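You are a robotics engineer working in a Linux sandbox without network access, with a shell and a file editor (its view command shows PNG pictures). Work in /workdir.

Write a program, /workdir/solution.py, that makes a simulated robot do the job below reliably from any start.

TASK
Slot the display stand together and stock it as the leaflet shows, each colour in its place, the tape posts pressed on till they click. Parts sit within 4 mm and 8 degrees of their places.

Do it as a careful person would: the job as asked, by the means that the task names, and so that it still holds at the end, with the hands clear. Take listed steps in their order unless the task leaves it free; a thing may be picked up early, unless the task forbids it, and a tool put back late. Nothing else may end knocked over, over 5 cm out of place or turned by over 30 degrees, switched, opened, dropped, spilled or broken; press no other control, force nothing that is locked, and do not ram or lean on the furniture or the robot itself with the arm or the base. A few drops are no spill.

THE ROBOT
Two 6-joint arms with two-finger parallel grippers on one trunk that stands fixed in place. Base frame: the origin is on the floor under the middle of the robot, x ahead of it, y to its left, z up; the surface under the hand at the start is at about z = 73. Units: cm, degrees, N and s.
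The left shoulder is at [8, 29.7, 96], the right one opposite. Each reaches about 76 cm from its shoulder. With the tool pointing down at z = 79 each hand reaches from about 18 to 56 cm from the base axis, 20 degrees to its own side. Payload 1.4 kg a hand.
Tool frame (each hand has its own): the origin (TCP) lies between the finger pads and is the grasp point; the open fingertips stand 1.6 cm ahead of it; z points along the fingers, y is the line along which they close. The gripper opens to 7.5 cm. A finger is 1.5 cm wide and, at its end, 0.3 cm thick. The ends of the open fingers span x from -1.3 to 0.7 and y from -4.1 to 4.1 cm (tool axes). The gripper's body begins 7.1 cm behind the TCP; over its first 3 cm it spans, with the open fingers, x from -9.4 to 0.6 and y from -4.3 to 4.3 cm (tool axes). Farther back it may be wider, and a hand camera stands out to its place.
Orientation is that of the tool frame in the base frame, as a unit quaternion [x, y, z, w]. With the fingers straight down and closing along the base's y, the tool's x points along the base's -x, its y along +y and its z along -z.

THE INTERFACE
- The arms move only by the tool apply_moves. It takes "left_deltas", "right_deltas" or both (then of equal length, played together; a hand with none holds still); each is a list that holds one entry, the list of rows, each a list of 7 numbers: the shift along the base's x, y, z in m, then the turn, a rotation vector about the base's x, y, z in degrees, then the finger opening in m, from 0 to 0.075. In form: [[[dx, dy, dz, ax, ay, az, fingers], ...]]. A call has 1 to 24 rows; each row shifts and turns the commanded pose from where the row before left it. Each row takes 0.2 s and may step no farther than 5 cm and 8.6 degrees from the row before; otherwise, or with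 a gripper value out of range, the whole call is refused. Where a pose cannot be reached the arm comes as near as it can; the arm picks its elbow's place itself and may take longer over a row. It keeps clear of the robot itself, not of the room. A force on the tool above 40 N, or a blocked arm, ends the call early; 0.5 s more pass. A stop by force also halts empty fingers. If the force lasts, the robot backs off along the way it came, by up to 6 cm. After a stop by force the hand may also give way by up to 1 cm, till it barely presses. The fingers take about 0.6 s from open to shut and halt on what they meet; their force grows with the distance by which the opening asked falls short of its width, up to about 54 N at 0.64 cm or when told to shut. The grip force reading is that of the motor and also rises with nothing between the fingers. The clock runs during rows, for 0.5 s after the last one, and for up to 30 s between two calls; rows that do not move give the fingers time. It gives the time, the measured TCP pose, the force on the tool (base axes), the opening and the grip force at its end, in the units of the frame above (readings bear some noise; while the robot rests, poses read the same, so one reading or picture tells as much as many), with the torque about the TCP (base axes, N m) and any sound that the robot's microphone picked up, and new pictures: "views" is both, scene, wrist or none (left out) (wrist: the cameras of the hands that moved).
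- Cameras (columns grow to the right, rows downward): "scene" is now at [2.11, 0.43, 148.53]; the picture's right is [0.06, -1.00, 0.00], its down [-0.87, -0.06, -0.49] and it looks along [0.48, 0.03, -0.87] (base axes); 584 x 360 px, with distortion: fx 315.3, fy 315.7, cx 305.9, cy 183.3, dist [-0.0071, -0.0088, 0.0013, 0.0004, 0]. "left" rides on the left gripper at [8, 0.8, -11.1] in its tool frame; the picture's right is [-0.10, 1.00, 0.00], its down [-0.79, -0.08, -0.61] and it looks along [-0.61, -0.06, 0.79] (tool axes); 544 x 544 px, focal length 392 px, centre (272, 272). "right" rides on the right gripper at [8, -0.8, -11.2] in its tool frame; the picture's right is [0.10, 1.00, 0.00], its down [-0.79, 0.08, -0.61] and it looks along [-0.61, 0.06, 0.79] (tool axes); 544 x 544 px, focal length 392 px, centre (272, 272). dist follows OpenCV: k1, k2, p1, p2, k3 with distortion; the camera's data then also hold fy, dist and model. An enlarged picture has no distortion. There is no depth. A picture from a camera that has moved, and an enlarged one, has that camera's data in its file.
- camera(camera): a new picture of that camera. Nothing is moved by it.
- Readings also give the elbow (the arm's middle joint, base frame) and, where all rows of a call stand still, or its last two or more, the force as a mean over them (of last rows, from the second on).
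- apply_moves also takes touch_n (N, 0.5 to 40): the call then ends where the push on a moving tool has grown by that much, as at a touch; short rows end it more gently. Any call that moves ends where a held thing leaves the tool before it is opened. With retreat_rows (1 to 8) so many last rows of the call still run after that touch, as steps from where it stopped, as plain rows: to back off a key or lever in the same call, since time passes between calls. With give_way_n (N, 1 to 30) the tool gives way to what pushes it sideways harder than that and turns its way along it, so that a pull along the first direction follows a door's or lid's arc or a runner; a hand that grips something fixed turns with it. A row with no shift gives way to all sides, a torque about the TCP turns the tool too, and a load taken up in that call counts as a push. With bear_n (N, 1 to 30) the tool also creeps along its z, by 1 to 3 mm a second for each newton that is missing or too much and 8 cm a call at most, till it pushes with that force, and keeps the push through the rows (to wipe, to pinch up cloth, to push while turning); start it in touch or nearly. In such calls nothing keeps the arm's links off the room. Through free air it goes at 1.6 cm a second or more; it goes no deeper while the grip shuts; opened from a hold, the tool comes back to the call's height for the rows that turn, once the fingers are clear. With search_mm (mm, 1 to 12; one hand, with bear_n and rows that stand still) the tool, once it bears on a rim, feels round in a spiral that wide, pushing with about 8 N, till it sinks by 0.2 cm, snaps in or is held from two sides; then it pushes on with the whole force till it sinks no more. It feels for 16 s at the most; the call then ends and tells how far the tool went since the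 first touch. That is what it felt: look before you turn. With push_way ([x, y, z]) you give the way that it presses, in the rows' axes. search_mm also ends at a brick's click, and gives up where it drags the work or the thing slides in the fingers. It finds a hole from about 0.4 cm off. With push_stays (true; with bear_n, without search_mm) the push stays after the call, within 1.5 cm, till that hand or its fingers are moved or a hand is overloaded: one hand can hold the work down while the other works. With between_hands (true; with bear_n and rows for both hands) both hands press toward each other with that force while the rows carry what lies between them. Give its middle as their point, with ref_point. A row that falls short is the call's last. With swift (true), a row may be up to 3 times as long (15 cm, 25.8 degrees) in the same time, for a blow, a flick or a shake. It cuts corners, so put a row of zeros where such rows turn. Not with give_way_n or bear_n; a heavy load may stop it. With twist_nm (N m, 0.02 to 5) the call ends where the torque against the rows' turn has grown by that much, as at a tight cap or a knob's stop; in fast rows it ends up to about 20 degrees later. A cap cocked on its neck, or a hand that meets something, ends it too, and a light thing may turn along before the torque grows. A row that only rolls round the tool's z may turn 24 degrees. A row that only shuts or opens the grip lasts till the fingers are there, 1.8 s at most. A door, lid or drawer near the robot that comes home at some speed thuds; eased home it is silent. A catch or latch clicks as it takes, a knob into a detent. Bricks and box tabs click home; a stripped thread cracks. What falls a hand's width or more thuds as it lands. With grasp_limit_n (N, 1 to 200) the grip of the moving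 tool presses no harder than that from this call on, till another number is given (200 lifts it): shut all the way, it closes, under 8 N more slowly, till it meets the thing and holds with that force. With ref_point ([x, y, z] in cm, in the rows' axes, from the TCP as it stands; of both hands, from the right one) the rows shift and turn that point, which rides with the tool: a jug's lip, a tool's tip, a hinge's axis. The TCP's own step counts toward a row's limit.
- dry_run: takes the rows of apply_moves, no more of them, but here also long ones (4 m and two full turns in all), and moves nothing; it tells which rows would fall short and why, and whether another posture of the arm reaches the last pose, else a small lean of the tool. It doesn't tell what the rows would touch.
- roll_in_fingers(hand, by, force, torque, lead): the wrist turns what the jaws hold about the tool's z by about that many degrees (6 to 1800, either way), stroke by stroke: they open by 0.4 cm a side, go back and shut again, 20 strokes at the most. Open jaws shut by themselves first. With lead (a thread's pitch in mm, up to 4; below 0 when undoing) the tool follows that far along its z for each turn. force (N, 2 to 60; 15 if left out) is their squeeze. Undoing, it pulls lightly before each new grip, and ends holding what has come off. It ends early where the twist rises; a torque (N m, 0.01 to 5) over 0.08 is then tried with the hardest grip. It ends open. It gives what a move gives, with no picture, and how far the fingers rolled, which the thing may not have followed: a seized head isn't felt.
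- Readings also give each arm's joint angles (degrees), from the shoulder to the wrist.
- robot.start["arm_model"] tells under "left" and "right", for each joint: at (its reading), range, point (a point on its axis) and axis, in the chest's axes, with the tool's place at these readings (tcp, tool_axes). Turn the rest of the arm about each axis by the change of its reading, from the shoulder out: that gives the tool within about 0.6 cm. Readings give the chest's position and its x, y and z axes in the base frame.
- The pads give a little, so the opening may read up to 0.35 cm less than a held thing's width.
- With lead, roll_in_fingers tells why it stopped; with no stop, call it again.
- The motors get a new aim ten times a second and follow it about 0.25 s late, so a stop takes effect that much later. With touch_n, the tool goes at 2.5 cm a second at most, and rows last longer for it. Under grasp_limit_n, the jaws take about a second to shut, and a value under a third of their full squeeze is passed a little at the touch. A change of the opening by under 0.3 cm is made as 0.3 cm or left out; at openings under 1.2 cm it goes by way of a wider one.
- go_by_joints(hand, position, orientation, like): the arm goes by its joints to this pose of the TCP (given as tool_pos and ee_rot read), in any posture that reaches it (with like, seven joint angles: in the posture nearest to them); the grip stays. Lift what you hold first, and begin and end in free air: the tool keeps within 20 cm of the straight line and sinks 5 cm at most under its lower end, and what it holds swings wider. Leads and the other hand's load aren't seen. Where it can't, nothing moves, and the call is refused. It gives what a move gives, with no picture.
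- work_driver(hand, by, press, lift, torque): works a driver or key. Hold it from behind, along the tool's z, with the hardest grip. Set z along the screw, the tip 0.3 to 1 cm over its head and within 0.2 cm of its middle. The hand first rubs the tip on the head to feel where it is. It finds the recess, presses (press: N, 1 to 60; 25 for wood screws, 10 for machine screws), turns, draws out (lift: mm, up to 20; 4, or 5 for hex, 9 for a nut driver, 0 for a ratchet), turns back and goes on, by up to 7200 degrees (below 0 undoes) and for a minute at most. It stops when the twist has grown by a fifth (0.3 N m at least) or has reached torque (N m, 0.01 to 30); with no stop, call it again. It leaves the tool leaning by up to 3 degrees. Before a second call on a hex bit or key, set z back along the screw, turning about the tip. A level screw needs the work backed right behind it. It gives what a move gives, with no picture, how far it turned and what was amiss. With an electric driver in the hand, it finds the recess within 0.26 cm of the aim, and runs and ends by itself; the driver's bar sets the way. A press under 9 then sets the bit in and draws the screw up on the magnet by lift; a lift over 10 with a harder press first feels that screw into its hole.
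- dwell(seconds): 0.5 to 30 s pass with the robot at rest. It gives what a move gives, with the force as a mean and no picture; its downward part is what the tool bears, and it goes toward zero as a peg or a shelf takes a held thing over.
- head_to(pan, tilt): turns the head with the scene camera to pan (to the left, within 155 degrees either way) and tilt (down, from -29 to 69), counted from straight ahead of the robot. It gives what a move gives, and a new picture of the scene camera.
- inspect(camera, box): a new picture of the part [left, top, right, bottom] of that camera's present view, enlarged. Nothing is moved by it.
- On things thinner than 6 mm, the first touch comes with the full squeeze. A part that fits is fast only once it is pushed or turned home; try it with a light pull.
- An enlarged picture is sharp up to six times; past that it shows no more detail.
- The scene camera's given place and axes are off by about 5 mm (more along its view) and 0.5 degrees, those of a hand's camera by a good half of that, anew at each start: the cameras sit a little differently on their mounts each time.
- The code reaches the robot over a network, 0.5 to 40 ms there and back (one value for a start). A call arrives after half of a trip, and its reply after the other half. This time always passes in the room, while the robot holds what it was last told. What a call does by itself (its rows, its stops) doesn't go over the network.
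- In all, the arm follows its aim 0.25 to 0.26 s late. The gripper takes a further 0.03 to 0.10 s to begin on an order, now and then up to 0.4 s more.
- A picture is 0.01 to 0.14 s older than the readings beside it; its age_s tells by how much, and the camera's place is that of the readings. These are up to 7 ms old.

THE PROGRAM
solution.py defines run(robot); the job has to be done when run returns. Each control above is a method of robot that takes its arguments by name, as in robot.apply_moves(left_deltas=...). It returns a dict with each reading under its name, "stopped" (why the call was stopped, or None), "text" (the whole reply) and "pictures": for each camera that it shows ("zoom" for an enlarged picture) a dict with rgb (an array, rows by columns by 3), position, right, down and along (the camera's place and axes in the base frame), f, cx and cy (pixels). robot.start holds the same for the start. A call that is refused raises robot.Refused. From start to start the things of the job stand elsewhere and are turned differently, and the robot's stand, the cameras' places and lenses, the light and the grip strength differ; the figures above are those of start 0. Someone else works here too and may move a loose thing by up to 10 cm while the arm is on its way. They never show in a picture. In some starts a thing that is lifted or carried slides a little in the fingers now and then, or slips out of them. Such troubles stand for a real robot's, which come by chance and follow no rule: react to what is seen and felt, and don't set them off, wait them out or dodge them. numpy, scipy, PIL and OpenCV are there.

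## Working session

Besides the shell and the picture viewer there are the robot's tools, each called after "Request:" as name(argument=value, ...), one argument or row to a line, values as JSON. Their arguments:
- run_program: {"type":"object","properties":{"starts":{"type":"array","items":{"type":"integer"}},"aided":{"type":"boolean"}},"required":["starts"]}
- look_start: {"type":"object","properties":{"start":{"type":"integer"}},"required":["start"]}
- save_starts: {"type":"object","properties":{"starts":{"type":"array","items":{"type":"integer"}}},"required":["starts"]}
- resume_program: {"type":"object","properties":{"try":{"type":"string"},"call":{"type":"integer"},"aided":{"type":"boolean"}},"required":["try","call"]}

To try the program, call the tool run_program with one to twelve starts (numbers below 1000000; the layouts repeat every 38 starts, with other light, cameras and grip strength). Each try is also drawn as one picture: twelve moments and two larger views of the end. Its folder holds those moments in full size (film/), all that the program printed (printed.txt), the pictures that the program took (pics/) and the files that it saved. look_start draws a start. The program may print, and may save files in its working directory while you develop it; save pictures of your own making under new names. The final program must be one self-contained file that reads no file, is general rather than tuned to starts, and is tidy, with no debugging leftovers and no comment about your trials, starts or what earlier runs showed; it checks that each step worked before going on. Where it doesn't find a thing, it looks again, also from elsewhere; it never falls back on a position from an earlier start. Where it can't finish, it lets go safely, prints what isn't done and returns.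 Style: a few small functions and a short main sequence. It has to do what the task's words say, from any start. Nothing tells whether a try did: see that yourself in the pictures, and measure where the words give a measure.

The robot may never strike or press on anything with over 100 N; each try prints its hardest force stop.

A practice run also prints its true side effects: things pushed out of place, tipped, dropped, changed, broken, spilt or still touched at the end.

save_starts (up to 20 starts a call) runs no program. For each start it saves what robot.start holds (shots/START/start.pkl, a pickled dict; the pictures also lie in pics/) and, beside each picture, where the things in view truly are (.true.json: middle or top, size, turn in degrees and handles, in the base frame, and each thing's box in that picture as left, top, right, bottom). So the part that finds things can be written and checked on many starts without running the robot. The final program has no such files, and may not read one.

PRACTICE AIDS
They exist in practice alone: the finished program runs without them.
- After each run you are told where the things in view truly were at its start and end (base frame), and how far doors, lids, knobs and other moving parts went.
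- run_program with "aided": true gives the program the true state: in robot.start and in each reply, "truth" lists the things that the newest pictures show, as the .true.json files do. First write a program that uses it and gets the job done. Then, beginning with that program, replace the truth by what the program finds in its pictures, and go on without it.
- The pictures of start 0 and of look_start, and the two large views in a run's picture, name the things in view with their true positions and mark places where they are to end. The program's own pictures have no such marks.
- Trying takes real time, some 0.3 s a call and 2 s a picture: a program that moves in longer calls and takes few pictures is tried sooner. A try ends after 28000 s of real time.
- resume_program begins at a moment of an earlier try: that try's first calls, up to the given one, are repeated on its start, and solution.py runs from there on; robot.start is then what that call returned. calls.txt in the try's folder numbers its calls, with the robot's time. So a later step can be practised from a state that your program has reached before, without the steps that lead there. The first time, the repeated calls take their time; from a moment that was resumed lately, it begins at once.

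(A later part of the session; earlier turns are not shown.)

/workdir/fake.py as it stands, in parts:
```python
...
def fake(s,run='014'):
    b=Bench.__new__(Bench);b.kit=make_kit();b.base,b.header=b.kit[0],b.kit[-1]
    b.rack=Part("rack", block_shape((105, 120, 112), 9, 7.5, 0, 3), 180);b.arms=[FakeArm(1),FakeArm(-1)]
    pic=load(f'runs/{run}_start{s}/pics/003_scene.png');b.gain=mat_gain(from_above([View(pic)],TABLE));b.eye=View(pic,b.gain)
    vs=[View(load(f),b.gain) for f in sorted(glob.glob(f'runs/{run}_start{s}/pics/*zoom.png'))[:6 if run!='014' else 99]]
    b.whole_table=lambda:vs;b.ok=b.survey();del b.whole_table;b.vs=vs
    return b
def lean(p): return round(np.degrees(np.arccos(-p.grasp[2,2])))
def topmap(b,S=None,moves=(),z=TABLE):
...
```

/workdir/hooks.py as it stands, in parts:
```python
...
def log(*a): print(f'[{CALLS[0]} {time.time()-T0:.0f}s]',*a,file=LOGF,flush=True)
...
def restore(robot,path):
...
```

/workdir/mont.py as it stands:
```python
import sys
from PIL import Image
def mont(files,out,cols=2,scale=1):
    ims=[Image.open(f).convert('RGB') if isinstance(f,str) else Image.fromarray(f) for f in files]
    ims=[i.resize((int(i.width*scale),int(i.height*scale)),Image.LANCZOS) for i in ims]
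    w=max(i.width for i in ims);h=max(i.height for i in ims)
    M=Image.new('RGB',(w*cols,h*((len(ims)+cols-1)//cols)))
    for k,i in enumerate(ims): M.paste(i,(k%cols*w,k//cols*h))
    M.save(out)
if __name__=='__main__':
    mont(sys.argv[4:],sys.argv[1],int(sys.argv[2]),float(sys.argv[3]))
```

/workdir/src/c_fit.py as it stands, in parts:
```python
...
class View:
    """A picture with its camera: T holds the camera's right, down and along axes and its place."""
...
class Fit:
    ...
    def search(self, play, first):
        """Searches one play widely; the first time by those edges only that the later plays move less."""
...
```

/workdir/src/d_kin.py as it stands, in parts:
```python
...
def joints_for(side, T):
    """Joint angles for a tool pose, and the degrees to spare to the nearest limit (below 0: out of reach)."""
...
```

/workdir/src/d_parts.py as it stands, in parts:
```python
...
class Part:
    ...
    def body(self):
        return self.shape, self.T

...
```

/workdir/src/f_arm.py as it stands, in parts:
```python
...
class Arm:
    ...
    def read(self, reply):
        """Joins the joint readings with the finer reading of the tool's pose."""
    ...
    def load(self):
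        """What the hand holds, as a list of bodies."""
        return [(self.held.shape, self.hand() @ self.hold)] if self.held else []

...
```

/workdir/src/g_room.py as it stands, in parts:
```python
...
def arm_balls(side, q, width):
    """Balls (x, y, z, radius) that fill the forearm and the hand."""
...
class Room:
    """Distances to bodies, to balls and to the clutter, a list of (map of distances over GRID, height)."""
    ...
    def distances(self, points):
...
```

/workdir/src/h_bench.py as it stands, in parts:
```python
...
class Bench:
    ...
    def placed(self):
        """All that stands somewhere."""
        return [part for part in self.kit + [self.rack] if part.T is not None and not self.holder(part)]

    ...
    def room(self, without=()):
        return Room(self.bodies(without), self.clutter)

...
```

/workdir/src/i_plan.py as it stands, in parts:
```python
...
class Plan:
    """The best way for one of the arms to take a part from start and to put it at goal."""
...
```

```bash
cd /workdir; cat > hd.sh <<'E'
#!/bin/bash
# compact joining log: hd.sh run "pattern" [lines]
sed -n "/> mount $2/,\$p" $1/log.txt | grep -E "< gauge|< bear|< aim|! |< pick|look" | sed -E 's/^\[([0-9]+) [0-9]+s\]/\1/; s/< gauge [0-9]+ //; s/ side//g; s/< bear_down [0-9]+ (F=[0-9.]+).*/\1/; s/< aim ([0-9]+).*/aim\1/' | tr -s ' ' | sed -E 's/\[ /[/g; s/, /,/g;s/([^0-9])0\./\1./g' | awk '{ if ($2 ~ /^(F=|aim)/) {p=p" "$2} else {n=$1; $1=""; print n p $0; p=""} }' | head -${3:-30} | cut -c1-150
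E
chmod +x hd.sh; for r in 043_start9 043_start16 043_start11 045_start17 045_start24 045_start31; do echo $r; ./hd.sh runs/$r header 14 | cut -d's' -f1; done
```

```text
043_start9
1143 fit232 look_at .0
1152 < pick left worth .93 lean 55 width .5
1160 #233 m.82 [[.27,-.13,6.09],[.37,-.1,6.19]] rot [-. -.8 .5] 
1165 aim1 #234 m.81 [[.29,-.02,4.02],[.5,.03,4.1]] rot [. .6 .6] 
1172 aim2 #235 m.82 [[.2,-.01,2.07],[.34,.03,1.98]] rot [.1 2.3 .3] 
1176 F=.0 #236 m.83 [[.22,-.01,2.07],[.33,.03,2.01]] rot [.1 2.4 .3] 
1181 F=1.4 #237 m.85 [[.23,-.03,2.05],[.3,-.0,1.99]] rot [.2 2. .2] 
1186 F=2.0 #238 m.82 [[.16,-.06,2.11],[-.0,-.03,1.8]] rot [.7 1.6 -.6] 
1191 F=2.6 #239 m.82 [[-.06,.04,1.89],[-.03,.06,.64]] rot [3.6 2.1 -. ] 
1195 F=.0 #240 m.83 [[-.06,.04,1.89],[.02,.05,.59]] rot [3.7 2.1 .1] 
1200 F=1.4 #241 m.84 [[-.06,.0,1.46],[-.02,.02,.48]] rot [2.9 1.9 -.1] 
1204 F=.0 #242 m.85 [[-.03,-.07,.12],[-.85,.15,.57]] rot [.2 1.3 -.5] 
1208 F=.0 #243 m.86 [[-.03,-.07,.01],[-.0,-.04,.02]] rot [. 1.2 -.6] 
1218 look 5
043_start16
1146 fit198 look_at .0
1153 < pick left worth .69 lean 60 width .5
1161 #199 m.84 [[.65,.37,5.32],[.62,.43,5.57]] rot [-.5 -.4 . ] 
1167 aim2 #200 m.81 [[.22,-.07,4.17],[.19,-.01,4.35]] rot [-.3 -.1 .1] 
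1173 aim1 #201 m.84 [[.26,.01,2.07],[.23,.09,2.1]] rot [-.1 2.3 .1] 
1177 F=.0 #202 m.83 [[.28,.0,2.06],[.2,.09,2.18]] rot [-.2 2.2 .1] 
1182 F=1.4 #203 m.81 [[.32,-.03,2.06],[.44,.05,2.19]] rot [-.4 1.7 .5] 
1187 F=2.0 #204 m.83 [[.27,-.05,2.05],[.45,-.0,2.1]] rot [-.2 1.4 .5] 
1192 F=2.6 #205 m.85 [[-.12,-.01,1.8],[.05,.02,1.63]] rot [.3 2.5 .3] 
1196 F=.0 #206 m.86 [[-.11,-.0,1.32],[.02,.02,1.15]] rot [.4 2.5 .2] 
1200 F=.0 #207 m.84 [[-.12,-.01,.7],[-.02,.03,.61]] rot [.3 2.2 .2] 
1204 F=.0 #208 m.84 [[-.1,-.05,.42],[.0,-.01,.49]] rot [-.3 1.8 .1] 
1208 F=.0 #209 m.84 [[-.11,-.05,.38],[-.03,-.01,.49]] rot [-.3 1.9 .1] 
1213 F=1.4 #210 m.86 [[-.09,-.02,.03],[.01,.01,.04]] rot [-.1 1.6 -.2] 
043_start11
972 fit176 look_at .0
977 < pick left worth .33 lean 60 width .51
985 #177 m.80 [[.59,.48,6.58],[.53,.65,4.46]] rot [7. -2.1 .1] 
991 aim2 #178 m.82 [[.95,-.42,4.65],[.92,-.39,5.03]] rot [-.9 -1. -.2] 
1003 aim5 #179 m.84 [[.23,-.03,2.04],[.35,.01,2.14]] rot [-.1 2.4 .3] 
1007 F=.0 #180 m.82 [[.31,-.05,2.04],[.42,-.02,2.27]] rot [-.3 2. .3] 
1012 F=1.4 #181 m.81 [[.36,-.05,2.04],[.56,-.02,2.16]] rot [-.3 .8 .5] 
1017 F=2.0 #182 m.83 [[.25,-.06,2.03],[.51,-.04,2.0]] rot [.1 -.4 .5] 
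1022 F=2.6 #183 m.84 [[-.05,.04,1.45],[.13,.07,1.19]] rot [1. .3 .5] 
1026 F=.0 #184 m.84 [[-.04,.03,.99],[.17,.05,.66]] rot [1.1 .1 .5] 
1030 F=.0 #185 m.84 [[.04,.0,.07],[.1,.03,.01]] rot [.3 -.7 .1] 
1039 look 4
045_start17
986 fit171 look_at .0
991 < pick left worth .87 lean 60 width .5
999 #172 m.86 [[.31,.18,5.6],[.37,.19,5.65]] rot [-.2 -.5 .2] 
1005 aim2 #173 m.82 [[.07,-.15,3.62],[-.02,-.14,3.8]] rot [-.6 .6 -.3] 
1011 aim1 #174 m.82 [[.17,-.01,2.1],[.11,.03,2.21]] rot [.1 2. .2] 
1015 F=.0 #175 m.82 [[.19,-.03,2.05],[.29,-.0,2.1]] rot [. 2.4 .3] 
1020 F=1.4 #176 m.83 [[.18,-.06,2.12],[.3,-.04,2.07]] rot [. 2.1 .1] 
1025 F=2.0 #177 m.83 [[.23,-.08,2.05],[.14,-.07,2.08]] rot [-.2 1.8 -.6] 
1030 F=2.6 #178 m.83 [[-.16,-.11,1.92],[-.15,-.06,1.81]] rot [.4 2.3 -.1] 
1034 F=.0 #179 m.83 [[-.11,-.05,1.46],[-.11,-.03,1.12]] rot [1.2 2.7 -.1] 
1038 F=.0 #180 m.84 [[-.08,-.07,.78],[-.16,-.05,.67]] rot [.5 2.3 -.3] 
1042 F=.0 #181 m.85 [[-.02,-.06,.0],[-.01,-.05,.24]] rot [-.6 1.8 -.5] 
1046 F=.0 #182 m.84 [[-.02,-.05,-.01],[-.01,-.04,.24]] rot [-.6 1.7 -.4] 
1051 F=1.4 #183 m.84 [[-.03,-.02,-.01],[-.02,-.01,-.01]] rot [-. 2. -.6] 
045_start24
1104 fit189 look_at .0
1113 < pick left worth .24 lean 65 width .51
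1120 #190 m.81 [[.34,-.1,5.32],[.29,-.08,5.1]] rot [1. -1.2 . ] 
1126 aim2 #191 m.79 [[.45,-.14,4.47],[.38,-.12,4.8]] rot [-.8 -.3 -.1] 
1140 aim6 #192 m.83 [[.47,-.01,2.05],[.52,.01,2.13]] rot [-.3 2.2 .2] 
1144 F=.0 #193 m.82 [[.5,.0,2.06],[.64,.03,2.1]] rot [-.1 2.1 .4] 
1149 F=1.4 #194 m.84 [[.46,.0,2.07],[.55,.03,2.08]] rot [-. 1. .3] 
1154 F=2.0 #195 m.83 [[-.14,.0,1.94],[-.08,.03,1.89]] rot [.2 1.4 .2] 
1159 F=2.6 #196 m.83 [[-.03,.06,1.9],[-.09,.09,1.63]] rot [1. 1.4 .1] 
1165 aim2 #197 m.82 [[.38,.09,4.88],[.3,.08,5.29]] rot [-1.1 -.9 -. ] 
1173 aim4 #198 m.82 [[.28,.03,3.56],[.31,.05,3.69]] rot [-.4 .8 .2] 
1177 F=.0 #199 m.82 [[.29,.03,3.55],[.32,.05,3.67]] rot [-.4 .7 -. ] 
1182 F=1.4 #200 m.81 [[-.27,.08,2.79],[-.26,.11,2.46]] rot [.7 2. -. ] 
1186 F=.0 #201 m.83 [[.38,.06,2.11],[.2,.06,2.22]] rot [-.3 1. -.4] 
045_start31
983 fit182 look_at .0
992 < pick left worth .92 lean 60 width .5
999 #183 m.83 [[.73,.04,5.47],[.85,.05,5.42]] rot [.3 -1.1 .5] 
1005 aim2 #184 m.82 [[.28,-.29,4.09],[.2,-.28,4.25]] rot [-.6 .1 -.3] 
1012 aim2 #185 m.83 [[.29,-.01,2.07],[.3,.04,2.04]] rot [.1 2.2 .1] 
1016 F=.0 #186 m.83 [[.34,-.03,2.07],[.52,.03,2.07]] rot [.1 1.7 .4] 
1021 F=1.4 #187 m.85 [[.36,-.03,2.06],[.38,.0,2.05]] rot [.2 1.5 .2] 
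1026 F=2.0 #188 m.85 [[.4,-.04,2.05],[.31,-.02,2.03]] rot [.3 .8 -.1] 
1031 F=2.6 #189 m.86 [[.21,-.08,2.06],[.06,-.06,1.84]] rot [.7 .4 -.3] 
1037 aim2 #190 m.82 [[.39,-.25,4.41],[.24,-.24,4.94]] rot [-1.6 -.6 -.5] 
1044 aim2 #191 m.84 [[.38,-.03,2.08],[.41,.02,2.07]] rot [.2 2.5 .3] 
1048 F=.0 #192 m.84 [[.44,-.04,2.08],[.53,.01,2.07]] rot [.1 1.6 .3] 
1053 F=1.4 #193 m.85 [[.49,-.03,2.04],[.46,-.01,2.08]] rot [.2 .8 .1] 
1058 F=2.0 #194 m.84 [[.49,-.07,2.09],[.34,-.05,2.03]] rot [.3 -.3 -.2] 
```

```bash
cd /workdir; ./hd.sh runs/045_start35 "right post" 16; sed -n '/> mount right post/,$p' runs/045_start35/log.txt | grep -E "route|>|<" | grep -v gauge | head -12 | cut -c1-160; grep -A12 "^677 " runs/045_start35/text.txt | cut -c1-260 | grep -v "^left_\|^right_[emfw]" | head; echo; sed -n '/> mount white/,$p' runs/045_start28/log.txt | cut -c1-170 | head -36
```

```text
643 fit109 look_at .1s m=.86 m0=.86 n=114 [-. .01 . . . . ]
651 < pick right worth .54 lean 40 width 2.59
657 #110 m.92 [[-.83,-.27,2.04]] rot [-1.1 2.4 .4] slid [.1 . .4] yellow shelf[.1 .2 .1]
662 aim2 #111 m.92 [[-.06,.01,1.32]] rot [-.1 -.1 .1] slid [.1 . .4] yellow shelf[.1 .1 .1]
666 aim1 #112 m.93 [[-.06,.02,.82]] rot [-.4 .8 .1] slid [.1 . .4] yellow shelf[.1 .1 .1]
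669 F=.0 #113 m.93 [[.05,.0,.12]] rot [-.2 .6 .1] slid [.1 . .4] yellow shelf[. .2 .3]
677 ! mount Trouble out of reach
684 look 7s right post [1.1 -.1 . ] stock .00
688 fit116 look_at .0s m=.52 m0=.52 n=87 [-.31 .01 .25 . . . ]
694 < pick right worth .09 lean 50 width 2.65
699 ! fit_in Trouble can't see the right post over the stand
699 ! mount Trouble can't see the right post over the stand
706 look 16s OFF yellow shelf [.3 . . -.1 . .2] stock .00
720 fit131 look_at .0s m=.26 m0=.26 n=89 [.47 -.04 -.02 . . . ]
720 ! pick Trouble the right post isn't where it was
720 ! mount Trouble the right post isn't where it was
[640 875s] > mount right post
[640 875s] > pick right post
[640 876s]   route right [[47.0, -31.0, 84.0], [52.0, -36.0, 79.0]] 0.8s
[651 884s] < pick right worth 0.54 lean 40 width 2.59
[651 884s] > fit_in right
[651 885s]   route right [[44.0, -5.0, 95.0], [50.0, -1.0, 91.0]] 0.8s
[653 888s]   route left [[42.0, 12.0, 104.0]] 0.1s
[660 897s] < aim 2 [[0.06, 0.1, 1.44]]
[663 900s] < aim 1 [[0.03, 0.05, 1.34]]
[667 905s] < bear_down 1 F=0.0 [[-0.1, 0.06, -0.02]]
[673 913s]   route left [[15.0, 54.0, 98.0]] 0.1s
[677 921s] > back_off
677 apply_moves {'right_deltas': [[[0.0, 0.0, 0.0, 0.0, 0.0, 0.0, 0.0356], [0.0, 0.0, 0.0, 0.0, 0.0, 0.0, 0.0356], [0.0, 0.0, 0.0, 0.0, 0.0, 0.0, 0.0356]]]} 
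 clock: 1198.7
right_tool_pos: [49.03, -0.11, 88.69]

[321 524s] > mount white shelf
[321 524s] > pick white shelf
[321 524s]   route right [[57.0, -29.0, 77.0]] 0.2s
[324 528s]   fit57 sight 0.2s m=0.20 m0=0.00 n=531 [ 0.08  0.27  0.02 -0.08  0.54  0.94]
[324 528s]   fit58 sight 0.1s m=0.19 m0=0.00 n=526 [ 0.05  0.08  0.36 -0.21  1.53  1.25]
[324 528s]   fit59 look_at 0.0s m=0.12 m0=0.12 n=166 [ 0.11  0.21 -0.06  0.    0.    0.68]
[324 528s] ! pick Trouble the white shelf isn't where it was
[324 528s] ! mount Trouble the white shelf isn't where it was
[324 528s] > back_off
[324 528s]   route right [[15.0, -54.0, 98.0]] 0.1s
[328 534s]   fit60 refit_stand 0.8s m=0.81 m0=0.98 n=1318 [0. 0. 0. 0. 0. 0.] [ 0.   -0.01  0.   -0.11 -0.13  0.02] [-0.02  0.01 -0.02 -0.09 -0.26 -0.04]
[332 542s] look 13s white shelf [  0.7   2.5 -15.4] pink shelf [  0.8   3.6 -19.4] stock 0.00
[332 542s] > mount white shelf
[332 542s] > pick white shelf
[332 542s]   route right [[58.0, -27.0, 77.0]] 0.4s
[335 545s]   fit61 sight 0.4s m=0.96 m0=0.00 n=457 [ 0.06 -0.02  0.06 -0.12  0.31 -0.1 ]
[335 545s]   fit62 look_at 0.1s m=1.00 m0=1.00 n=202 [ 0.01 -0.01 -0.02  0.    0.   -0.02]
[343 551s] ! pick Trouble missed the white shelf
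[343 551s] ! mount Trouble missed the white shelf
[343 551s] > back_off
[345 552s]   route right [[15.0, -54.0, 98.0]] 0.1s
[349 555s]   fit63 refit_stand 0.3s m=0.82 m0=0.99 n=1318 [-0.  0.  0.  0.  0. -0.] [ 0.   -0.01 -0.   -0.09 -0.13  0.03] [-0.02  0.01 -0.02 -0.09 -0.26 -0.04]
[349 557s] look 5s white shelf [-0.6 -1.9  0.9] pink shelf [-0.4 -1.8  0.8] stock 0.00
[349 557s] > mount white shelf
[349 557s] > pick white shelf
[349 558s]   route right [[24.0, -47.0, 93.0], [57.0, -28.0, 77.0]] 0.5s
[352 561s]   fit64 sight 0.6s m=0.93 m0=0.00 n=570 [ 0.19  0.09  0.01 -0.15 -0.14 -0.13]
[352 561s]   fit65 look_at 0.2s m=0.94 m0=0.94 n=237 [ 0.03 -0.   -0.02  0.    0.    0.  ]
[361 567s] ! pick Trouble missed the white shelf
[361 567s] ! mount Trouble missed the white shelf
[361 567s] > back_off
[363 569s]   route right [[15.0, -54.0, 98.0]] 0.3s
[367 573s]   fit66 refit_stand 0.4s m=0.82 m0=0.99 n=1318 [ 0. -0.  0.  0.  0.  0.] [ 0.01 -0.01 -0.   -0.09 -0.13  0.03] [-0.02  0.01 -0.02 -0.09 -0.26 -0.04]
[367 576s] look 7s white shelf [-0.4 -1.4  2.3] pink shelf [-0.1 -1.4  3.5] stock 0.00
[367 576s] > mount white shelf
[367 576s] > pick white shelf
```

```bash
cd /workdir; python3 mont.py /tmp/a.png 2 1 runs/045_start28/fit/057.jpg runs/045_start28/fit/061.jpg; grep -A22 "^677 " runs/045_start35/text.txt | cut -c1-300 | grep -v "^left_" | head -24; grep -h "joint angles" runs/045_start35/text.txt | grep right | tail -1 >/dev/null; grep -A16 "^67[0-6] " runs/045_start35/text.txt | grep -E "^67|right_joint|heard" | cut -c1-100
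```

```text
677 apply_moves {'right_deltas': [[[0.0, 0.0, 0.0, 0.0, 0.0, 0.0, 0.0356], [0.0, 0.0, 0.0, 0.0, 0.0, 0.0, 0.0356], [0.0, 0.0, 0.0, 0.0, 0.0, 0.0, 0.0356]]]} 
 clock: 1198.7
right_tool_pos: [49.03, -0.11, 88.69]
right_ee_rot: [-0.169, 0.915, 0.055, 0.363]
right_wrist_force: [2.1, 0.0, 0.7]
right_mean force: [1.11, 0.71, 0.81]
right_moment: [-0.05, 0.0, -0.02]
right_grip_width: 3.58
right_finger_force: 0.1
right_joint angles: [37.8, 32.4, 0.0, 92.1, 13.9, 102.8, 12.1]
right_elbow: [18.69, -20.1, 118.32]
right hand out of reach, approached as far as the arm can: row 1 (row 1: the arm can't take that pose from this posture; short by 0.0 cm and 3.0 degrees)
right joints allow a turn about the tool's z of: [100.0, -130.0]
chest position: [-0.01, -0.01, 96.03]
670 apply_moves {'right_deltas': [[[-0.0057, -0.0023, -0.0041, -0.9027, 1.3103, 0.2204, 0.0], [-0.00
right_joint angles: [37.6, 32.6, 0.0, 91.8, 15.0, 102.5, 12.2]
671 apply_moves {'right_deltas': [[[-0.0049, -0.0012, -0.0051, -0.4965, 1.0871, 0.1806, 0.0], [-0.00
right_joint angles: [37.7, 32.6, 0.0, 91.9, 14.9, 102.3, 12.2]
672 apply_moves {'right_deltas': [[[-0.0043, -0.0021, -0.0047, -0.4975, 1.0183, 0.1506, 0.0], [-0.00
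right_joint angles: [37.7, 32.7, 0.0, 92.0, 15.1, 102.2, 12.3]
673 apply_moves {'right_deltas': [[[-0.005, -0.0026, -0.0045, -0.6514, 1.1167, 0.0616, 0.0], [-0.003
right_joint angles: [37.8, 32.8, 0.0, 92.6, 14.8, 102.1, 12.3]
674 apply_moves {'left_deltas': [[[-0.0092, 0.0126, 0.0026, 1.6655, 1.373, 2.8495, 0.036], [0.0052, 
right_joint angles: [37.8, 32.8, 0.0, 92.5, 14.7, 102.1, 12.2]
675 apply_moves {'left_deltas': [[[-0.0192, 0.0007, -0.0021, -0.4424, 0.8997, 5.3175, 0.036], [0.0, 
right_joint angles: [37.8, 32.8, 0.0, 92.5, 14.6, 102.1, 12.2]
676 apply_moves {'right_deltas': [[[0.0238, 0.0175, 0.0215, 4.0397, -5.9468, -0.1372, 0.0], [0.0124,
right_joint angles: [37.9, 32.5, 0.0, 92.2, 13.9, 102.7, 12.2]
```

View /tmp/a.png

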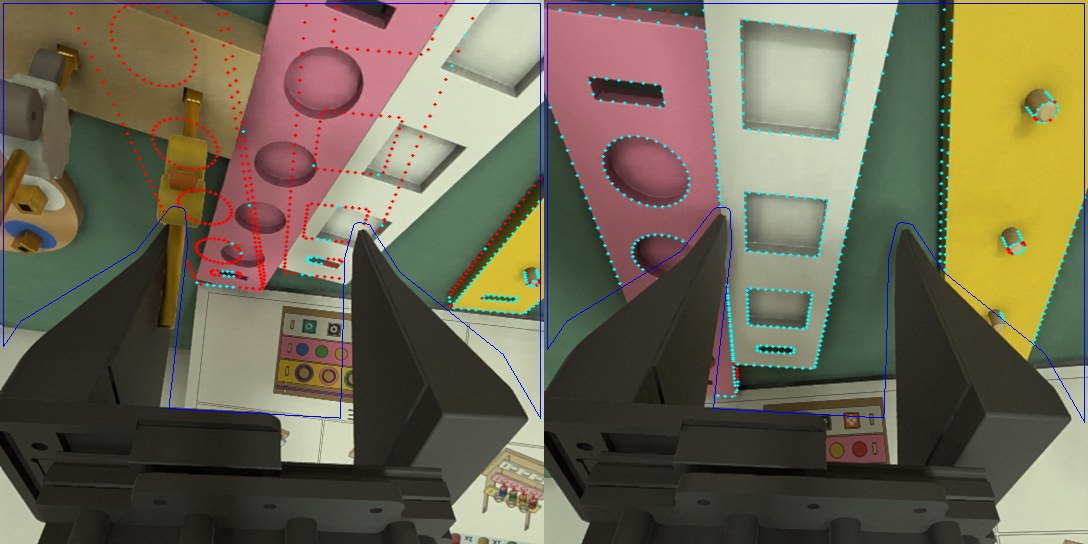

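```bash
cd /workdir; ls runs/045_start28/pics | grep -E "^3(1[89]|2[0-9]|3[0-3])_.*png" | tr '\n' ' '; grep -A14 -E "^32[23] " runs/045_start28/text.txt | grep -E "^32|right_(tool_pos|wrist|joint)|heard|clock" | cut -c1-120; ls runs/045_start28/pics | head -20 | tr '\n' ' '
```

```text
326_right.png 327_left.png 328_zoom.png 333_right.png 322 apply_moves {'right_deltas': [[[0.0066, -0.0082, -0.0107, 0.6966, 0.2059, 0.6742, 0.065], [0.0178, -0.0065, -0.0041,
 clock: 582.4
right_tool_pos: [56.85, -33.3, 80.21]
right_wrist_force: [-8.9, -1.9, 5.5]
323 apply_moves {'right_deltas': [[[0.0065, 0.026, -0.0129, -0.017, -0.4053, 2.8926, 0.065], [0.0, 0.0, 0.0, 0.0, 0.0, 0
 clock: 583.4
right_tool_pos: [57.97, -31.77, 79.93]
right_wrist_force: [-11.3, -3.6, 8.3]
000_left.json 000_left.png 000_right.json 000_right.png 000_scene.json 000_scene.png 003_scene.json 003_scene.png 004_zoom.json 004_zoom.png 005_zoom.json 005_zoom.png 006_zoom.json 006_zoom.png 007_zoom.json 007_zoom.png 010_zoom.json 010_zoom.png 012_left.json 012_left.png 
```

```bash
cd /workdir; cat > /tmp/t.py <<'E'
import os;os.chdir('/tmp')
exec(open('/workdir/hooks.py').read());exec(open('/workdir/fake.py').read().split('\n',1)[1])
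b=restore(None,'/workdir/runs/045_start28/ck321.pkl')
b.vs=[View(load(f),b.gain) for f in sorted(glob.glob('/workdir/runs/045_start28/pics/*zoom.png'))[:5]]
im=topmap(b)
Image.fromarray(im).save('/tmp/b.png')
print(sorted(os.listdir('/workdir/runs/045_start28/film')))
mont('/tmp/a.png',2,1,['/tmp/b.png','/workdir/runs/045_start28/pics/328_zoom.png']) if 0 else None
E
python3 /tmp/t.py; python3 mont.py /tmp/a.png 2 1 /tmp/b.png runs/045_start28/pics/007_zoom.png  runs/045_start28/pics/005_zoom.png runs/045_start28/pics/326_right.png
```

```text
['00_0s.png', '01_34s.png', '02_73s.png', '03_100s.png', '04_136s.png', '05_180s.png', '06_227s.png', '07_291s.png', '08_365s.png', '09_456s.png', '10_574s.png', '11_709s.png']
```

View /tmp/a.png

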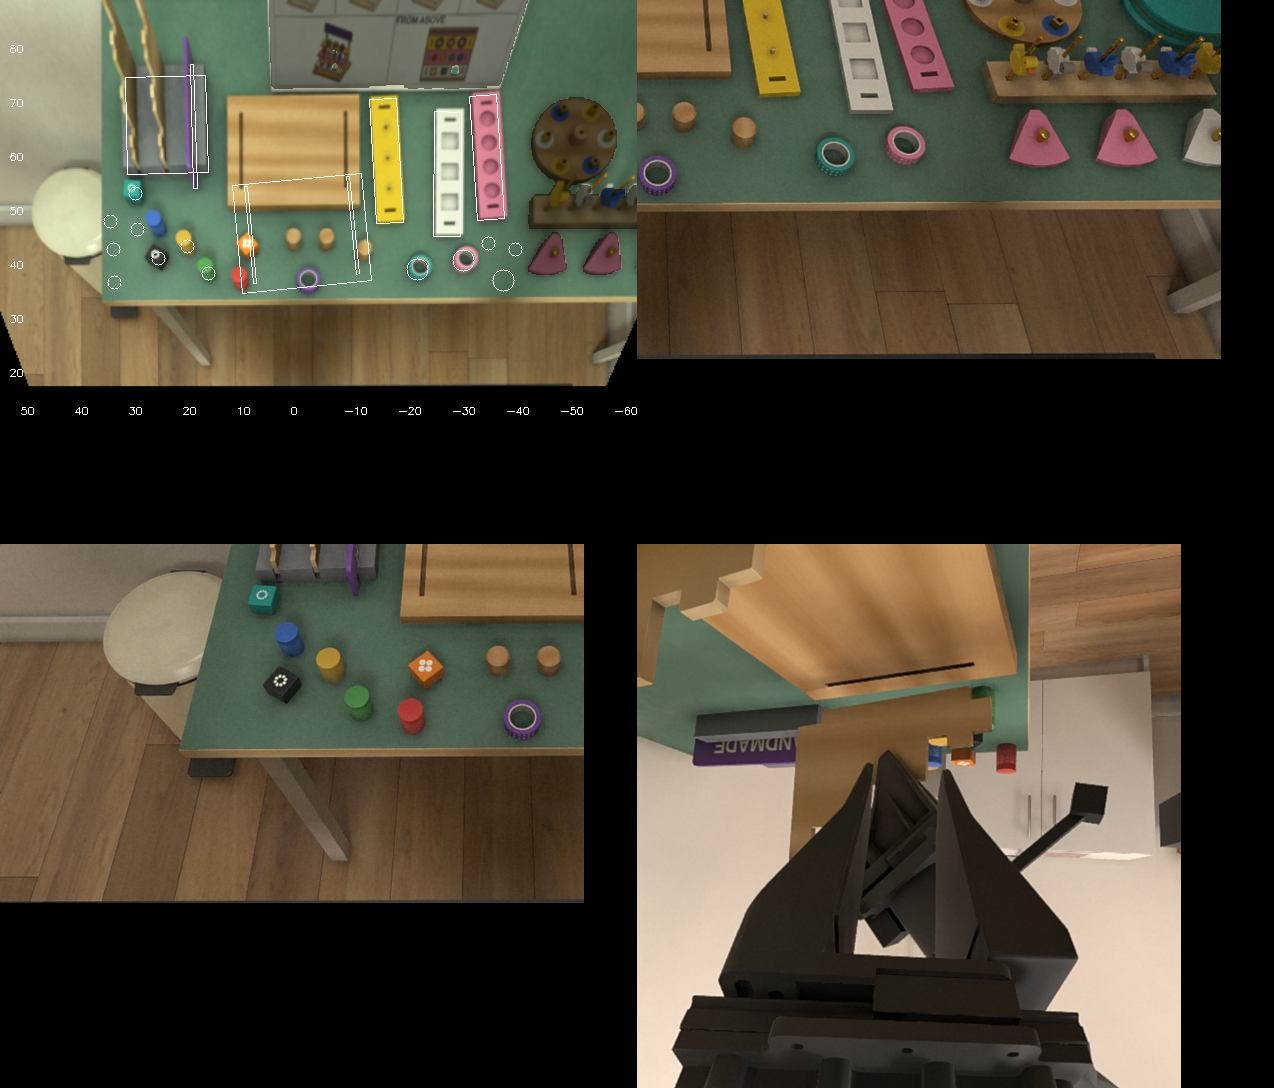

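```bash
cd /workdir; grep -h "out of reach, appr" runs/04[2-5]*/text.txt | cut -c1-200; grep -A26 "^676 " runs/045_start35/text.txt | grep -v "^left_\|^chest\|^head" | cut -c1-420 | head -14;  grep -A26 "^215 " runs/045_start26/text.txt | grep -v "^right_\|^chest\|^head" | cut -c1-620 | head -13; sed -n '/> mount right side/,$p' runs/045_start26/log.txt | cut -c1-150 | head -12
```

```text
left hand out of reach, approached as far as the arm can: row 1 (row 1: the arm would meet the other arm; short by 0.6 cm and 1.0 degrees)
left hand out of reach, approached as far as the arm can: row 1 (row 1: the arm would meet the other arm; short by 0.3 cm and 1.0 degrees)
left hand out of reach, approached as far as the arm can: row 1 (row 1: the arm would meet the other arm; short by 0.5 cm and 1.0 degrees)
right hand out of reach, approached as far as the arm can: row 1 (row 1: the arm can't take that pose from this posture; short by 0.0 cm and 3.0 degrees)
676 apply_moves {'right_deltas': [[[0.0238, 0.0175, 0.0215, 4.0397, -5.9468, -0.1372, 0.0], [0.0124, 0.0086, 0.0134, 2.0261, -3.0553, -0.139, 0.0], [0.012, 0.0082, 0.0144, 2.0335, -3.0494, -0.1581, 0.0], [0.0115, 0.0078, 0.0153, 2.0417, -3.0427, -0.1766, 0.0], [0.011, 0.0074, 0.0162, 2.051, -3.0353, -0.1943, 0.0], [0.0, 0.0, 0.0, 0.0, 0.0, 0.0, 0.0]]]} 
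 clock: 1197.3
right_tool_pos: [48.96, -0.08, 88.58]
right_ee_rot: [-0.169, 0.915, 0.055, 0.363]
right_wrist_force: [0.1, -0.2, 4.4]
right_moment: [-0.12, 0.1, 0.01]
right_grip_width: 2.59
right_finger_force: 56.7
right_joint angles: [37.9, 32.5, 0.0, 92.2, 13.9, 102.7, 12.2]
right_elbow: [18.8, -20.09, 118.31]
right joints allow a turn about the tool's z of: [100.0, -130.0]
677 apply_moves {'right_deltas': [[[0.0, 0.0, 0.0, 0.0, 0.0, 0.0, 0.0356], [0.0, 0.0, 0.0, 0.0, 0.0, 0.0, 0.0356], [0.0, 0.0, 0.0, 0.0, 0.0, 0.0, 0.0356]]]} 
 clock: 1198.7
215 apply_moves {'left_deltas': [[[0.002, -0.0047, 0.0203, -2.4897, -1.3202, -0.8254, 0.0], [-0.0003, 0.0005, -0.001, -0.1082, -0.9096, 0.333, 0.0], [-0.0003, 0.0005, -0.001, -0.1076, -0.9096, 0.3335, 0.0], [-0.0003, 0.0005, -0.001, -0.1073, -0.909, 0.3338, 0.0], [-0.0003, 0.0012, -0.0011, 0.655, -0.9355, -0.1371, 0.0], [0.0, 0.0, 0.0, 0.0, 0.0, 0.0, 0.0]]]} 
 clock: 410.1
left_tool_pos: [39.63, -15.94, 83.66]
left_ee_rot: [-0.002, 0.896, -0.02, 0.443]
left_wrist_force: [1.0, -1.6, -1.7]
left_moment: [0.04, 0.11, -0.07]
left_grip_width: 0.52
left_finger_force: 58.8
left_joint angles: [63.0, 52.9, 0.0, 70.6, 23.7, 133.7, 49.7]
left_elbow: [16.49, 9.51, 111.9]
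left hand out of reach, approached as far as the arm can: row 1 (row 1: the arm would meet the other arm; short by 0.5 cm and 1.0 degrees)
left joints allow a turn about the tool's z of: [0.0, -60.0]
216 go_by_joints {'hand': 'left', 'position': array([ 39.63, -15.94,  83.66]), 'orientation': array([-0.  ,  0.9 , -0.02,  0.44])} 
[197 412s] > mount right side
[197 412s] > pick right side
[197 413s]   route left [[54.0, 20.0, 86.0]] 0.4s
[200 416s]   fit38 sight 0.3s m=0.91 m0=0.00 n=446 [ 0.16 -0.01 -0.14 -0.13  0.01  0.05]
[200 416s]   fit39 look_at 0.1s m=0.92 m0=0.92 n=171 [-0.03  0.01  0.01  0.    0.   -0.03]
[207 421s] < pick left worth 0.95 lean 50 width 0.52
[207 421s] > fit_in left
[207 424s]   route left [[47.0, 18.0, 89.0], [40.0, -16.0, 83.0]] 2.8s
[209 427s]   route right [[35.0, -30.0, 92.0]] 0.1s
[214 432s]   fit40 gauge 0.4s m=0.90 m0=0.82 n=501 [-0.01 -0.23  0.29 -0.57 -0.1  -0.28] [ 0.02 -0.03  0.    0.    0.    0.06] [-0.02  0.11 -0.29  0.5
[214 432s] < gauge 3 #40 m0.90 [[-0.37, -0.03, 3.09], [-0.38, -0.28, 2.79]] rot [ 0.3  1.3 -1.1] slid [0.3 0.2 3.4] 
[215 433s] ! fit_in Trouble out of reach
```

```bash
cd /workdir; sed -n '/> mount red jar/,$p' runs/045_start25/log.txt | cut -c1-170 | head -22; sed -n '/> mount blue jar/,$p' runs/045_start25/log.txt | cut -c1-170 | head -9; grep -B6 -A3 "no free way" runs/045_start25/log.txt | cut -c1-170 | head -12; for c in 899 900 901 902 1099 1100 1101 1102; do grep -A22 "^$c " runs/045_start25/text.txt | grep -E "^left_(tool_pos|grip|joint|wrist)" | head -4 | tr '\n' ' '; echo; done
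```

```text
[890 1145s] > mount red jar
[890 1146s] > pick red jar
[890 1146s]   route left [[46.0, 22.0, 80.0]] 0.1s
[893 1149s]   fit144 sight 0.1s m=0.92 m0=0.00 n=519 [-0.12 -0.05 -0.06  0.43  0.27  0.01]
[893 1149s]   fit145 look_at 0.0s m=0.92 m0=0.92 n=127 [-0.05 -0.03  0.07  0.    0.    0.  ]
[902 1154s] ! pick Trouble missed the red jar
[902 1154s] ! mount Trouble missed the red jar
[902 1154s] > back_off
[904 1156s]   route left [[15.0, 54.0, 98.0]] 0.2s
[908 1161s]   fit146 refit_stand 1.3s m=0.88 m0=0.94 n=2986 [-0. -0.  0.  0.  0.  0.] [ 0.   -0.01 -0.   -0.14 -0.18  0.02] [ 0.   -0.01 -0.01 -0.13 -0.2   0.04] [ 0.04 -
[912 1165s] look 9s red jar [-1.7 -2.9 -5.2] stock 0.11
[912 1165s] > mount red jar
[912 1166s] > pick red jar
[912 1166s]   route left [[45.0, 20.0, 80.0]] 0.1s
[915 1169s]   fit147 sight 0.1s m=0.90 m0=0.98 n=512 [-0.02 -0.08 -0.07 -0.04 -0.02 -0.15]
[915 1169s]   fit148 look_at 0.0s m=0.89 m0=0.89 n=127 [0.   0.02 0.05 0.   0.   0.  ]
[921 1172s] < pick left worth 1.09 lean 20 width 2.66
[921 1172s] > fit_in left
[921 1173s]   route left [[37.0, 8.0, 89.0], [44.0, 1.0, 87.0]] 0.2s
[923 1176s]   route right [[37.0, -10.0, 94.0]] 0.1s
[927 1181s]   fit149 gauge 1.1s m=0.96 m0=0.91 n=1061 [-0.09 -0.01  0.19  0.09 -0.21 -0.24] [0. 0. 0. 0. 0. 0.] [-0.03 -0.01 -0.    0.23  0.01 -0.04] [ 0.04 -0.01  0.03  
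[927 1181s] < gauge 2 #149 m0.96 [[0.64, 0.13, 2.63]] rot [ 0.6  0.2 -0.1] slid [0.1 0.  0.7] pink shelf[-0.   0.1 -0.1]
[1091 1400s] > mount blue jar
[1091 1401s] > pick blue jar
[1091 1401s]   route left [[51.0, 29.0, 80.0]] 0.1s
[1093 1403s]   fit180 sight 0.1s m=0.79 m0=0.93 n=631 [ 0.08 -0.08 -0.03  0.16 -0.12 -0.49]
[1093 1403s]   fit181 look_at 0.0s m=0.91 m0=0.91 n=128 [-0.   -0.03  0.01  0.    0.    0.  ]
[1102 1408s] ! pick Trouble missed the blue jar
[1102 1408s] ! mount Trouble missed the blue jar
[1102 1408s] > back_off
[1104 1409s]   route left [[15.0, 54.0, 98.0]] 0.2s
[497 689s] > pick yellow shelf
[497 689s]   route right [[51.0, -29.0, 83.0], [60.0, -23.0, 78.0]] 0.1s
[500 691s]   fit86 sight 0.1s m=0.89 m0=0.30 n=176 [ 0.01  0.21 -0.07  0.05 -0.25  0.37]
[500 692s]   fit87 look_at 0.0s m=0.89 m0=0.89 n=169 [-0.  0. -0.  0.  0.  0.]
[507 695s] < pick right worth 0.95 lean 45 width 4.9
[507 695s] > fit_in right
[507 699s] ! fit_in Trouble no free way
[507 699s] ! mount Trouble no free way
[507 699s] > back_off
[508 701s]   route right [[46.0, -33.0, 87.0], [15.0, -54.0, 98.0]] 0.2s
[512 706s]   fit88 refit_stand 0.9s m=0.91 m0=0.96 n=2272 [0. 0. 0. 0. 0. 0.] [ 0.02 -0.01 -0.    0.07 -0.06 -0.02] [-0.01 -0.01 -0.01 -0.17 -0.2   0.03] [ 0.06 -0.03  0.
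left_tool_pos: [48.44, 21.76, 78.7] left_wrist_force: [0.2, 1.0, 11.3] left_grip_width: 4.28 left_joint angles: [13.5, 36.2, 0.0, 103.3, 21.6, 107.8, 49.0] 
left_tool_pos: [49.01, 22.06, 78.72] left_wrist_force: [-0.3, 0.3, 10.2] left_grip_width: 4.28 left_joint angles: [13.1, 36.2, 0.0, 103.6, 19.9, 108.2, 49.0] 
left_tool_pos: [46.49, 21.63, 76.36] left_wrist_force: [-1.4, 1.2, 2.3] left_grip_width: 4.25 left_joint angles: [13.4, 38.4, 0.0, 105.0, 21.7, 105.5, 49.5] 
left_tool_pos: [46.31, 21.56, 76.3] left_wrist_force: [-0.9, 1.5, 2.0] left_grip_width: 0.0 left_joint angles: [13.5, 38.5, 0.0, 105.0, 22.1, 105.5, 49.6] 
left_tool_pos: [50.35, 28.65, 75.95] left_wrist_force: [-4.8, -1.6, 3.5] left_grip_width: 4.25 left_joint angles: [-9.9, 41.0, 0.0, 113.7, -3.9, 46.4, -51.3] 
left_tool_pos: [50.34, 28.75, 75.91] left_wrist_force: [-4.0, -1.4, 4.0] left_grip_width: 4.25 left_joint angles: [-10.0, 41.0, 0.0, 113.8, -4.0, 46.4, -51.8] 
left_tool_pos: [50.35, 28.72, 75.84] left_wrist_force: [-5.4, -1.4, 3.9] left_grip_width: 4.25 left_joint angles: [-9.9, 41.1, 0.0, 113.5, -3.4, 46.8, -52.0] 
left_tool_pos: [49.76, 28.83, 75.27] left_wrist_force: [-5.6, -1.4, 2.5] left_grip_width: 0.0 left_joint angles: [-9.9, 41.5, 0.0, 113.5, -2.0, 47.6, -52.5] 
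```

```bash
cd /workdir; cat > /tmp/t.py <<'E'
import os;os.chdir('/tmp')
exec(open('/workdir/hooks.py').read());exec(open('/workdir/fake.py').read().split('\n',1)[1])
for ck,n in((890,12),(1091,15)):
    b=restore(None,f'/workdir/runs/045_start25/ck{ck}.pkl')
    part=b.kit[n];room=b.room([part]);plan=Plan(b.arms,part,part.T,b.base.T@part.seat,room,room);arm=plan.arm
    T=part.T@plan.turn_start@plan.grasp;q=joints_for(1,T)[0];print(part.name,part.T[:3,3],plan.worth,lean(plan),q,T[:3,3])
    for p in b.placed():
        if p is not part:
            c=Room([p.body()],[]);B=arm_balls(1,q,4.3);d=c.distances(B[:,:3])-B[:,3]
            if d.min()<4: print('  ',p.name,p.T[:3,3],d.min(),d.argmin())
E
python3 /tmp/t.py; python3 mont.py /tmp/a.png 2 1 runs/045_start25/fit/144.jpg runs/045_start25/fit/180.jpg; for c in 894 895 896 897 898 1094 1095 1096 1097 1098; do grep -A22 "^$c " runs/045_start25/text.txt | grep -E "^left_(tool_pos|wrist)" | head -2 | tr '\n' ' '; echo; done
```

```text
red jar [46.88 22.1  73.  ] 1.0944994696115597 20 [ 13.29  39.28 103.36  23.8  104.84  46.73] [46.28 21.68 76.27]
   green jar [41.89 22.53 73.  ] 1.03463529337998 20
   black stamp [46.72 27.04 73.  ] 1.027362761135929 16
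blue jar [52.04 27.58 73.  ] 0.7203567780752335 50 [ -9.79  42.79 108.81   1.66  46.04 -54.02] [51.27 28.69 76.01]
   black stamp [46.72 27.04 73.  ] 0.8813837479883719 2
left_tool_pos: [47.4, 21.52, 80.69] left_wrist_force: [-0.2, 0.1, 0.8] 
left_tool_pos: [47.5, 21.52, 80.71] left_wrist_force: [1.6, 0.5, 0.5] 
left_tool_pos: [47.72, 21.7, 80.83] left_wrist_force: [2.0, 0.1, 0.4] 
left_tool_pos: [47.73, 21.5, 80.88] left_wrist_force: [3.9, 0.1, 0.6] 
left_tool_pos: [48.35, 21.8, 78.76] left_wrist_force: [0.8, -1.1, 8.9] 
left_tool_pos: [50.6, 28.85, 81.34] left_wrist_force: [-3.1, -0.4, 1.9] 
left_tool_pos: [50.21, 28.75, 80.6] left_wrist_force: [-6.3, -1.4, 2.0] 
left_tool_pos: [50.35, 28.77, 80.13] left_wrist_force: [-6.7, -2.4, 2.5] 
left_tool_pos: [50.1, 28.76, 79.63] left_wrist_force: [-5.4, -2.6, 2.3] 
left_tool_pos: [50.4, 28.64, 76.03] left_wrist_force: [-2.6, -1.0, 3.6] 
```

View /tmp/a.png

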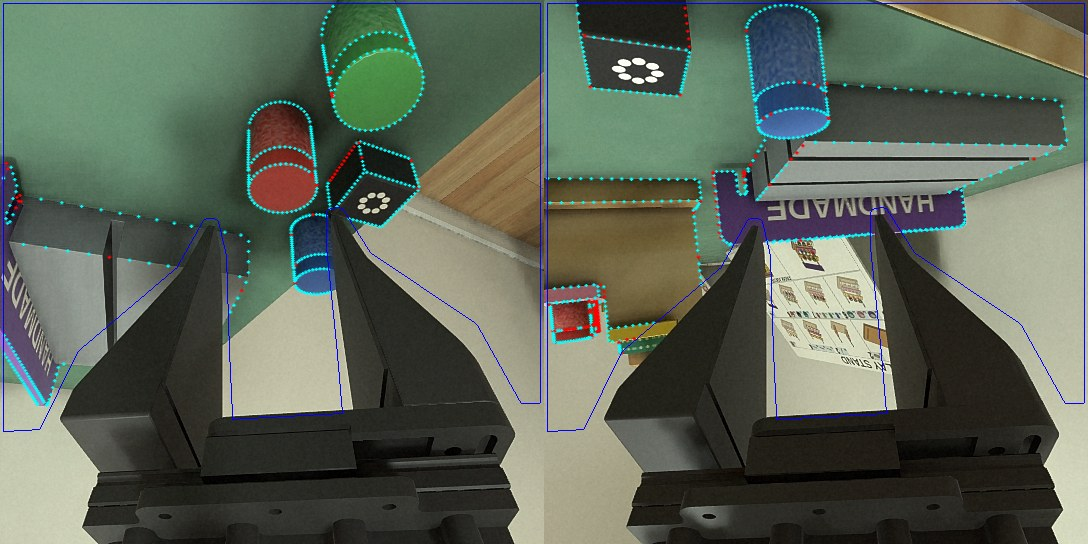

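```bash
cd /workdir; cat > /tmp/t.py <<'E'
import pickle,glob,sys,numpy as np,re
np.set_printoptions(precision=1,suppress=True,linewidth=200)
for d in sys.argv[1:]:
  fs=sorted(glob.glob(f'/workdir/runs/{d}/ck*.pkl'),key=lambda f:int(re.search(r'ck(\d+)',f)[1]))
  for f in fs[::2]:
    st=pickle.load(open(f,'rb'));print(f.split('/')[-1],*[f"{a['lag'].mean(0)} {np.diff(a['lag'],axis=0)[0]/2}" for a in st['arms']])
E
python3 /tmp/t.py 045_start25; python3 /tmp/t.py 045_start35 | tail -5
```

```text
ck33.pkl [-0.1 -0.1  0.3 -0.4 -0.  -0.1] [0.1 1.1 0.8 0.8 0.8 0.5] [ 0.2 -0.  -0.1 -0.1  0.2  0.2] [0.2 1.3 1.2 0.7 0.9 0.9]
ck82.pkl [-0.2 -0.2  0.  -0.3  0.  -0.1] [0.2 1.  1.1 0.9 0.9 0.7] [ 0.2 -0.1 -0.  -0.   0.3  0.1] [0.  1.2 0.6 0.5 0.8 0.8]
ck128.pkl [-0.2 -0.1  0.1 -0.2 -0.1 -0.1] [0.4 1.2 1.  0.9 0.8 0.6] [-0.3 -0.3  0.3 -0.3  0.2 -0. ] [0.3 1.3 0.6 0.5 0.8 1.1]
ck176.pkl [-0.2 -0.1  0.1 -0.2 -0.1 -0.1] [0.4 1.2 1.  0.9 0.8 0.6] [ 0.  -0.1  0.1 -0.2  0.1  0.1] [0.3 1.3 0.9 0.9 0.8 1. ]
ck224.pkl [-0.4 -0.3  0.1 -0.2 -0.1 -0.1] [0.4 1.1 0.5 0.8 0.8 0.8] [ 0.1  0.1 -0.1 -0.5 -0.1  0.2] [0.2 1.4 1.1 0.8 1.  0.9]
ck275.pkl [-0.3 -0.1  0.3 -0.5 -0.2 -0.3] [0.3 1.1 0.8 1.  0.7 0.9] [ 0.1  0.1 -0.1 -0.5 -0.1  0.2] [0.2 1.4 1.1 0.8 1.  0.9]
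ck390.pkl [-0.6 -0.5  0.7 -0.6 -0.2 -0.6] [0.5 0.8 0.4 1.1 1.  1. ] [-0.   0.2 -0.2 -0.3 -0.2  0.1] [0.1 1.  1.2 0.8 1.  1. ]
ck497.pkl [-0.4 -1.   0.1  0.2  0.  -0.5] [0.8 0.6 1.2 0.9 1.2 1.2] [ 0.2  0.1 -0.3 -0.3 -0.2  0.3] [0.3 1.4 0.8 0.9 1.1 1.1]
ck578.pkl [-0.5 -0.7  0.3 -0.1 -0.1 -0.6] [0.9 0.4 0.7 0.8 1.2 1.2] [-0.1  0.2 -0.2 -0.3 -0.4 -0. ] [0.3 1.4 0.9 0.7 1.2 1.1]
ck691.pkl [-0.7 -0.3 -0.   0.4 -0.5 -0.8] [ 0.5  0.1 -0.2  0.6  1.   0.6] [-0.2  0.1 -0.1 -0.4  0.2 -0.1] [0.2 0.6 0.4 0.7 0.9 0.8]
ck796.pkl [-0.7  0.3 -0.9  0.7 -0.6 -0.8] [0.4 0.4 0.2 0.5 0.9 0.5] [-0.3  0.2 -0.6 -0.2 -0.2 -0.1] [0.1 0.7 1.1 1.3 0.9 0.7]
ck890.pkl [-1.   0.3 -1.1  0.8 -0.7 -0.9] [0.4 0.1 0.2 0.4 0.9 0.5] [-0.1  0.5 -0.9  0.2 -0.2  0.3] [-0.   1.2  1.3  1.   0.7  0.7]
ck963.pkl [-0.5 -0.6  0.7 -0.  -0.3 -0.6] [ 0.5 -0.4 -0.1  0.5  0.9  0.8] [ 0.   0.4 -0.6  0.2 -0.3  0.1] [-0.2  0.8  1.   0.6  0.9  1.2]
ck1091.pkl [-0.9 -2.   1.4 -0.5 -0.4 -1. ] [ 0.2 -0.8 -1.2 -0.5  1.1  1.2] [ 0.2  0.3 -0.8  0.6 -0.2  0.2] [0.2 0.8 0.8 0.7 0.9 1.3]
ck1116.pkl [-0.8  0.4  0.1  0.5 -0.6 -1.2] [ 0.3  1.  -0.4 -0.1  1.3  1. ] [ 0.2  0.3 -0.8  0.6 -0.2  0.2] [0.2 0.8 0.8 0.7 0.9 1.3]
ck1126.pkl [-0.8  0.4  0.1  0.5 -0.6 -1.2] [ 0.3  1.  -0.4 -0.1  1.3  1. ] [ 0.2  0.3 -0.8  0.6 -0.2  0.2] [0.2 0.8 0.8 0.7 0.9 1.3]
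ck471.pkl [-0.  -0.3  0.2 -0.3  0.2 -0.4] [0.6 0.9 1.  0.9 1.  1. ] [ 0.2 -0.   1.  -1.6 -0.2  0.3] [0.2 1.8 0.8 1.1 1.1 0.7]
ck595.pkl [-0.1 -0.3  0.3 -0.5  0.1 -0.5] [0.4 1.  0.9 0.9 1.2 1. ] [ 0.4  0.2  0.3 -1.1  0.6  0.5] [0.3 2.1 1.5 1.  1.1 0.6]
ck684.pkl [-0.2 -0.3  0.4 -0.7  0.  -0.4] [0.3 0.8 0.5 1.1 1.  0.7] [ 0.4  0.2 -0.  -0.4  0.3  0.3] [0.6 1.9 1.1 0.9 1.1 0.7]
ck730.pkl [-0.2 -0.3  0.5 -0.8  0.  -0.4] [0.4 0.7 0.5 0.8 1.1 0.6] [ 0.2 -0.  -0.2 -0.3  0.2  0.2] [0.2 1.2 1.  1.  1.1 0.7]
ck742.pkl [-0.2 -0.3  0.5 -0.8  0.  -0.4] [0.4 0.7 0.5 0.8 1.1 0.6] [ 0.2 -0.  -0.2 -0.3  0.2  0.2] [0.2 1.2 1.  1.  1.1 0.7]
```

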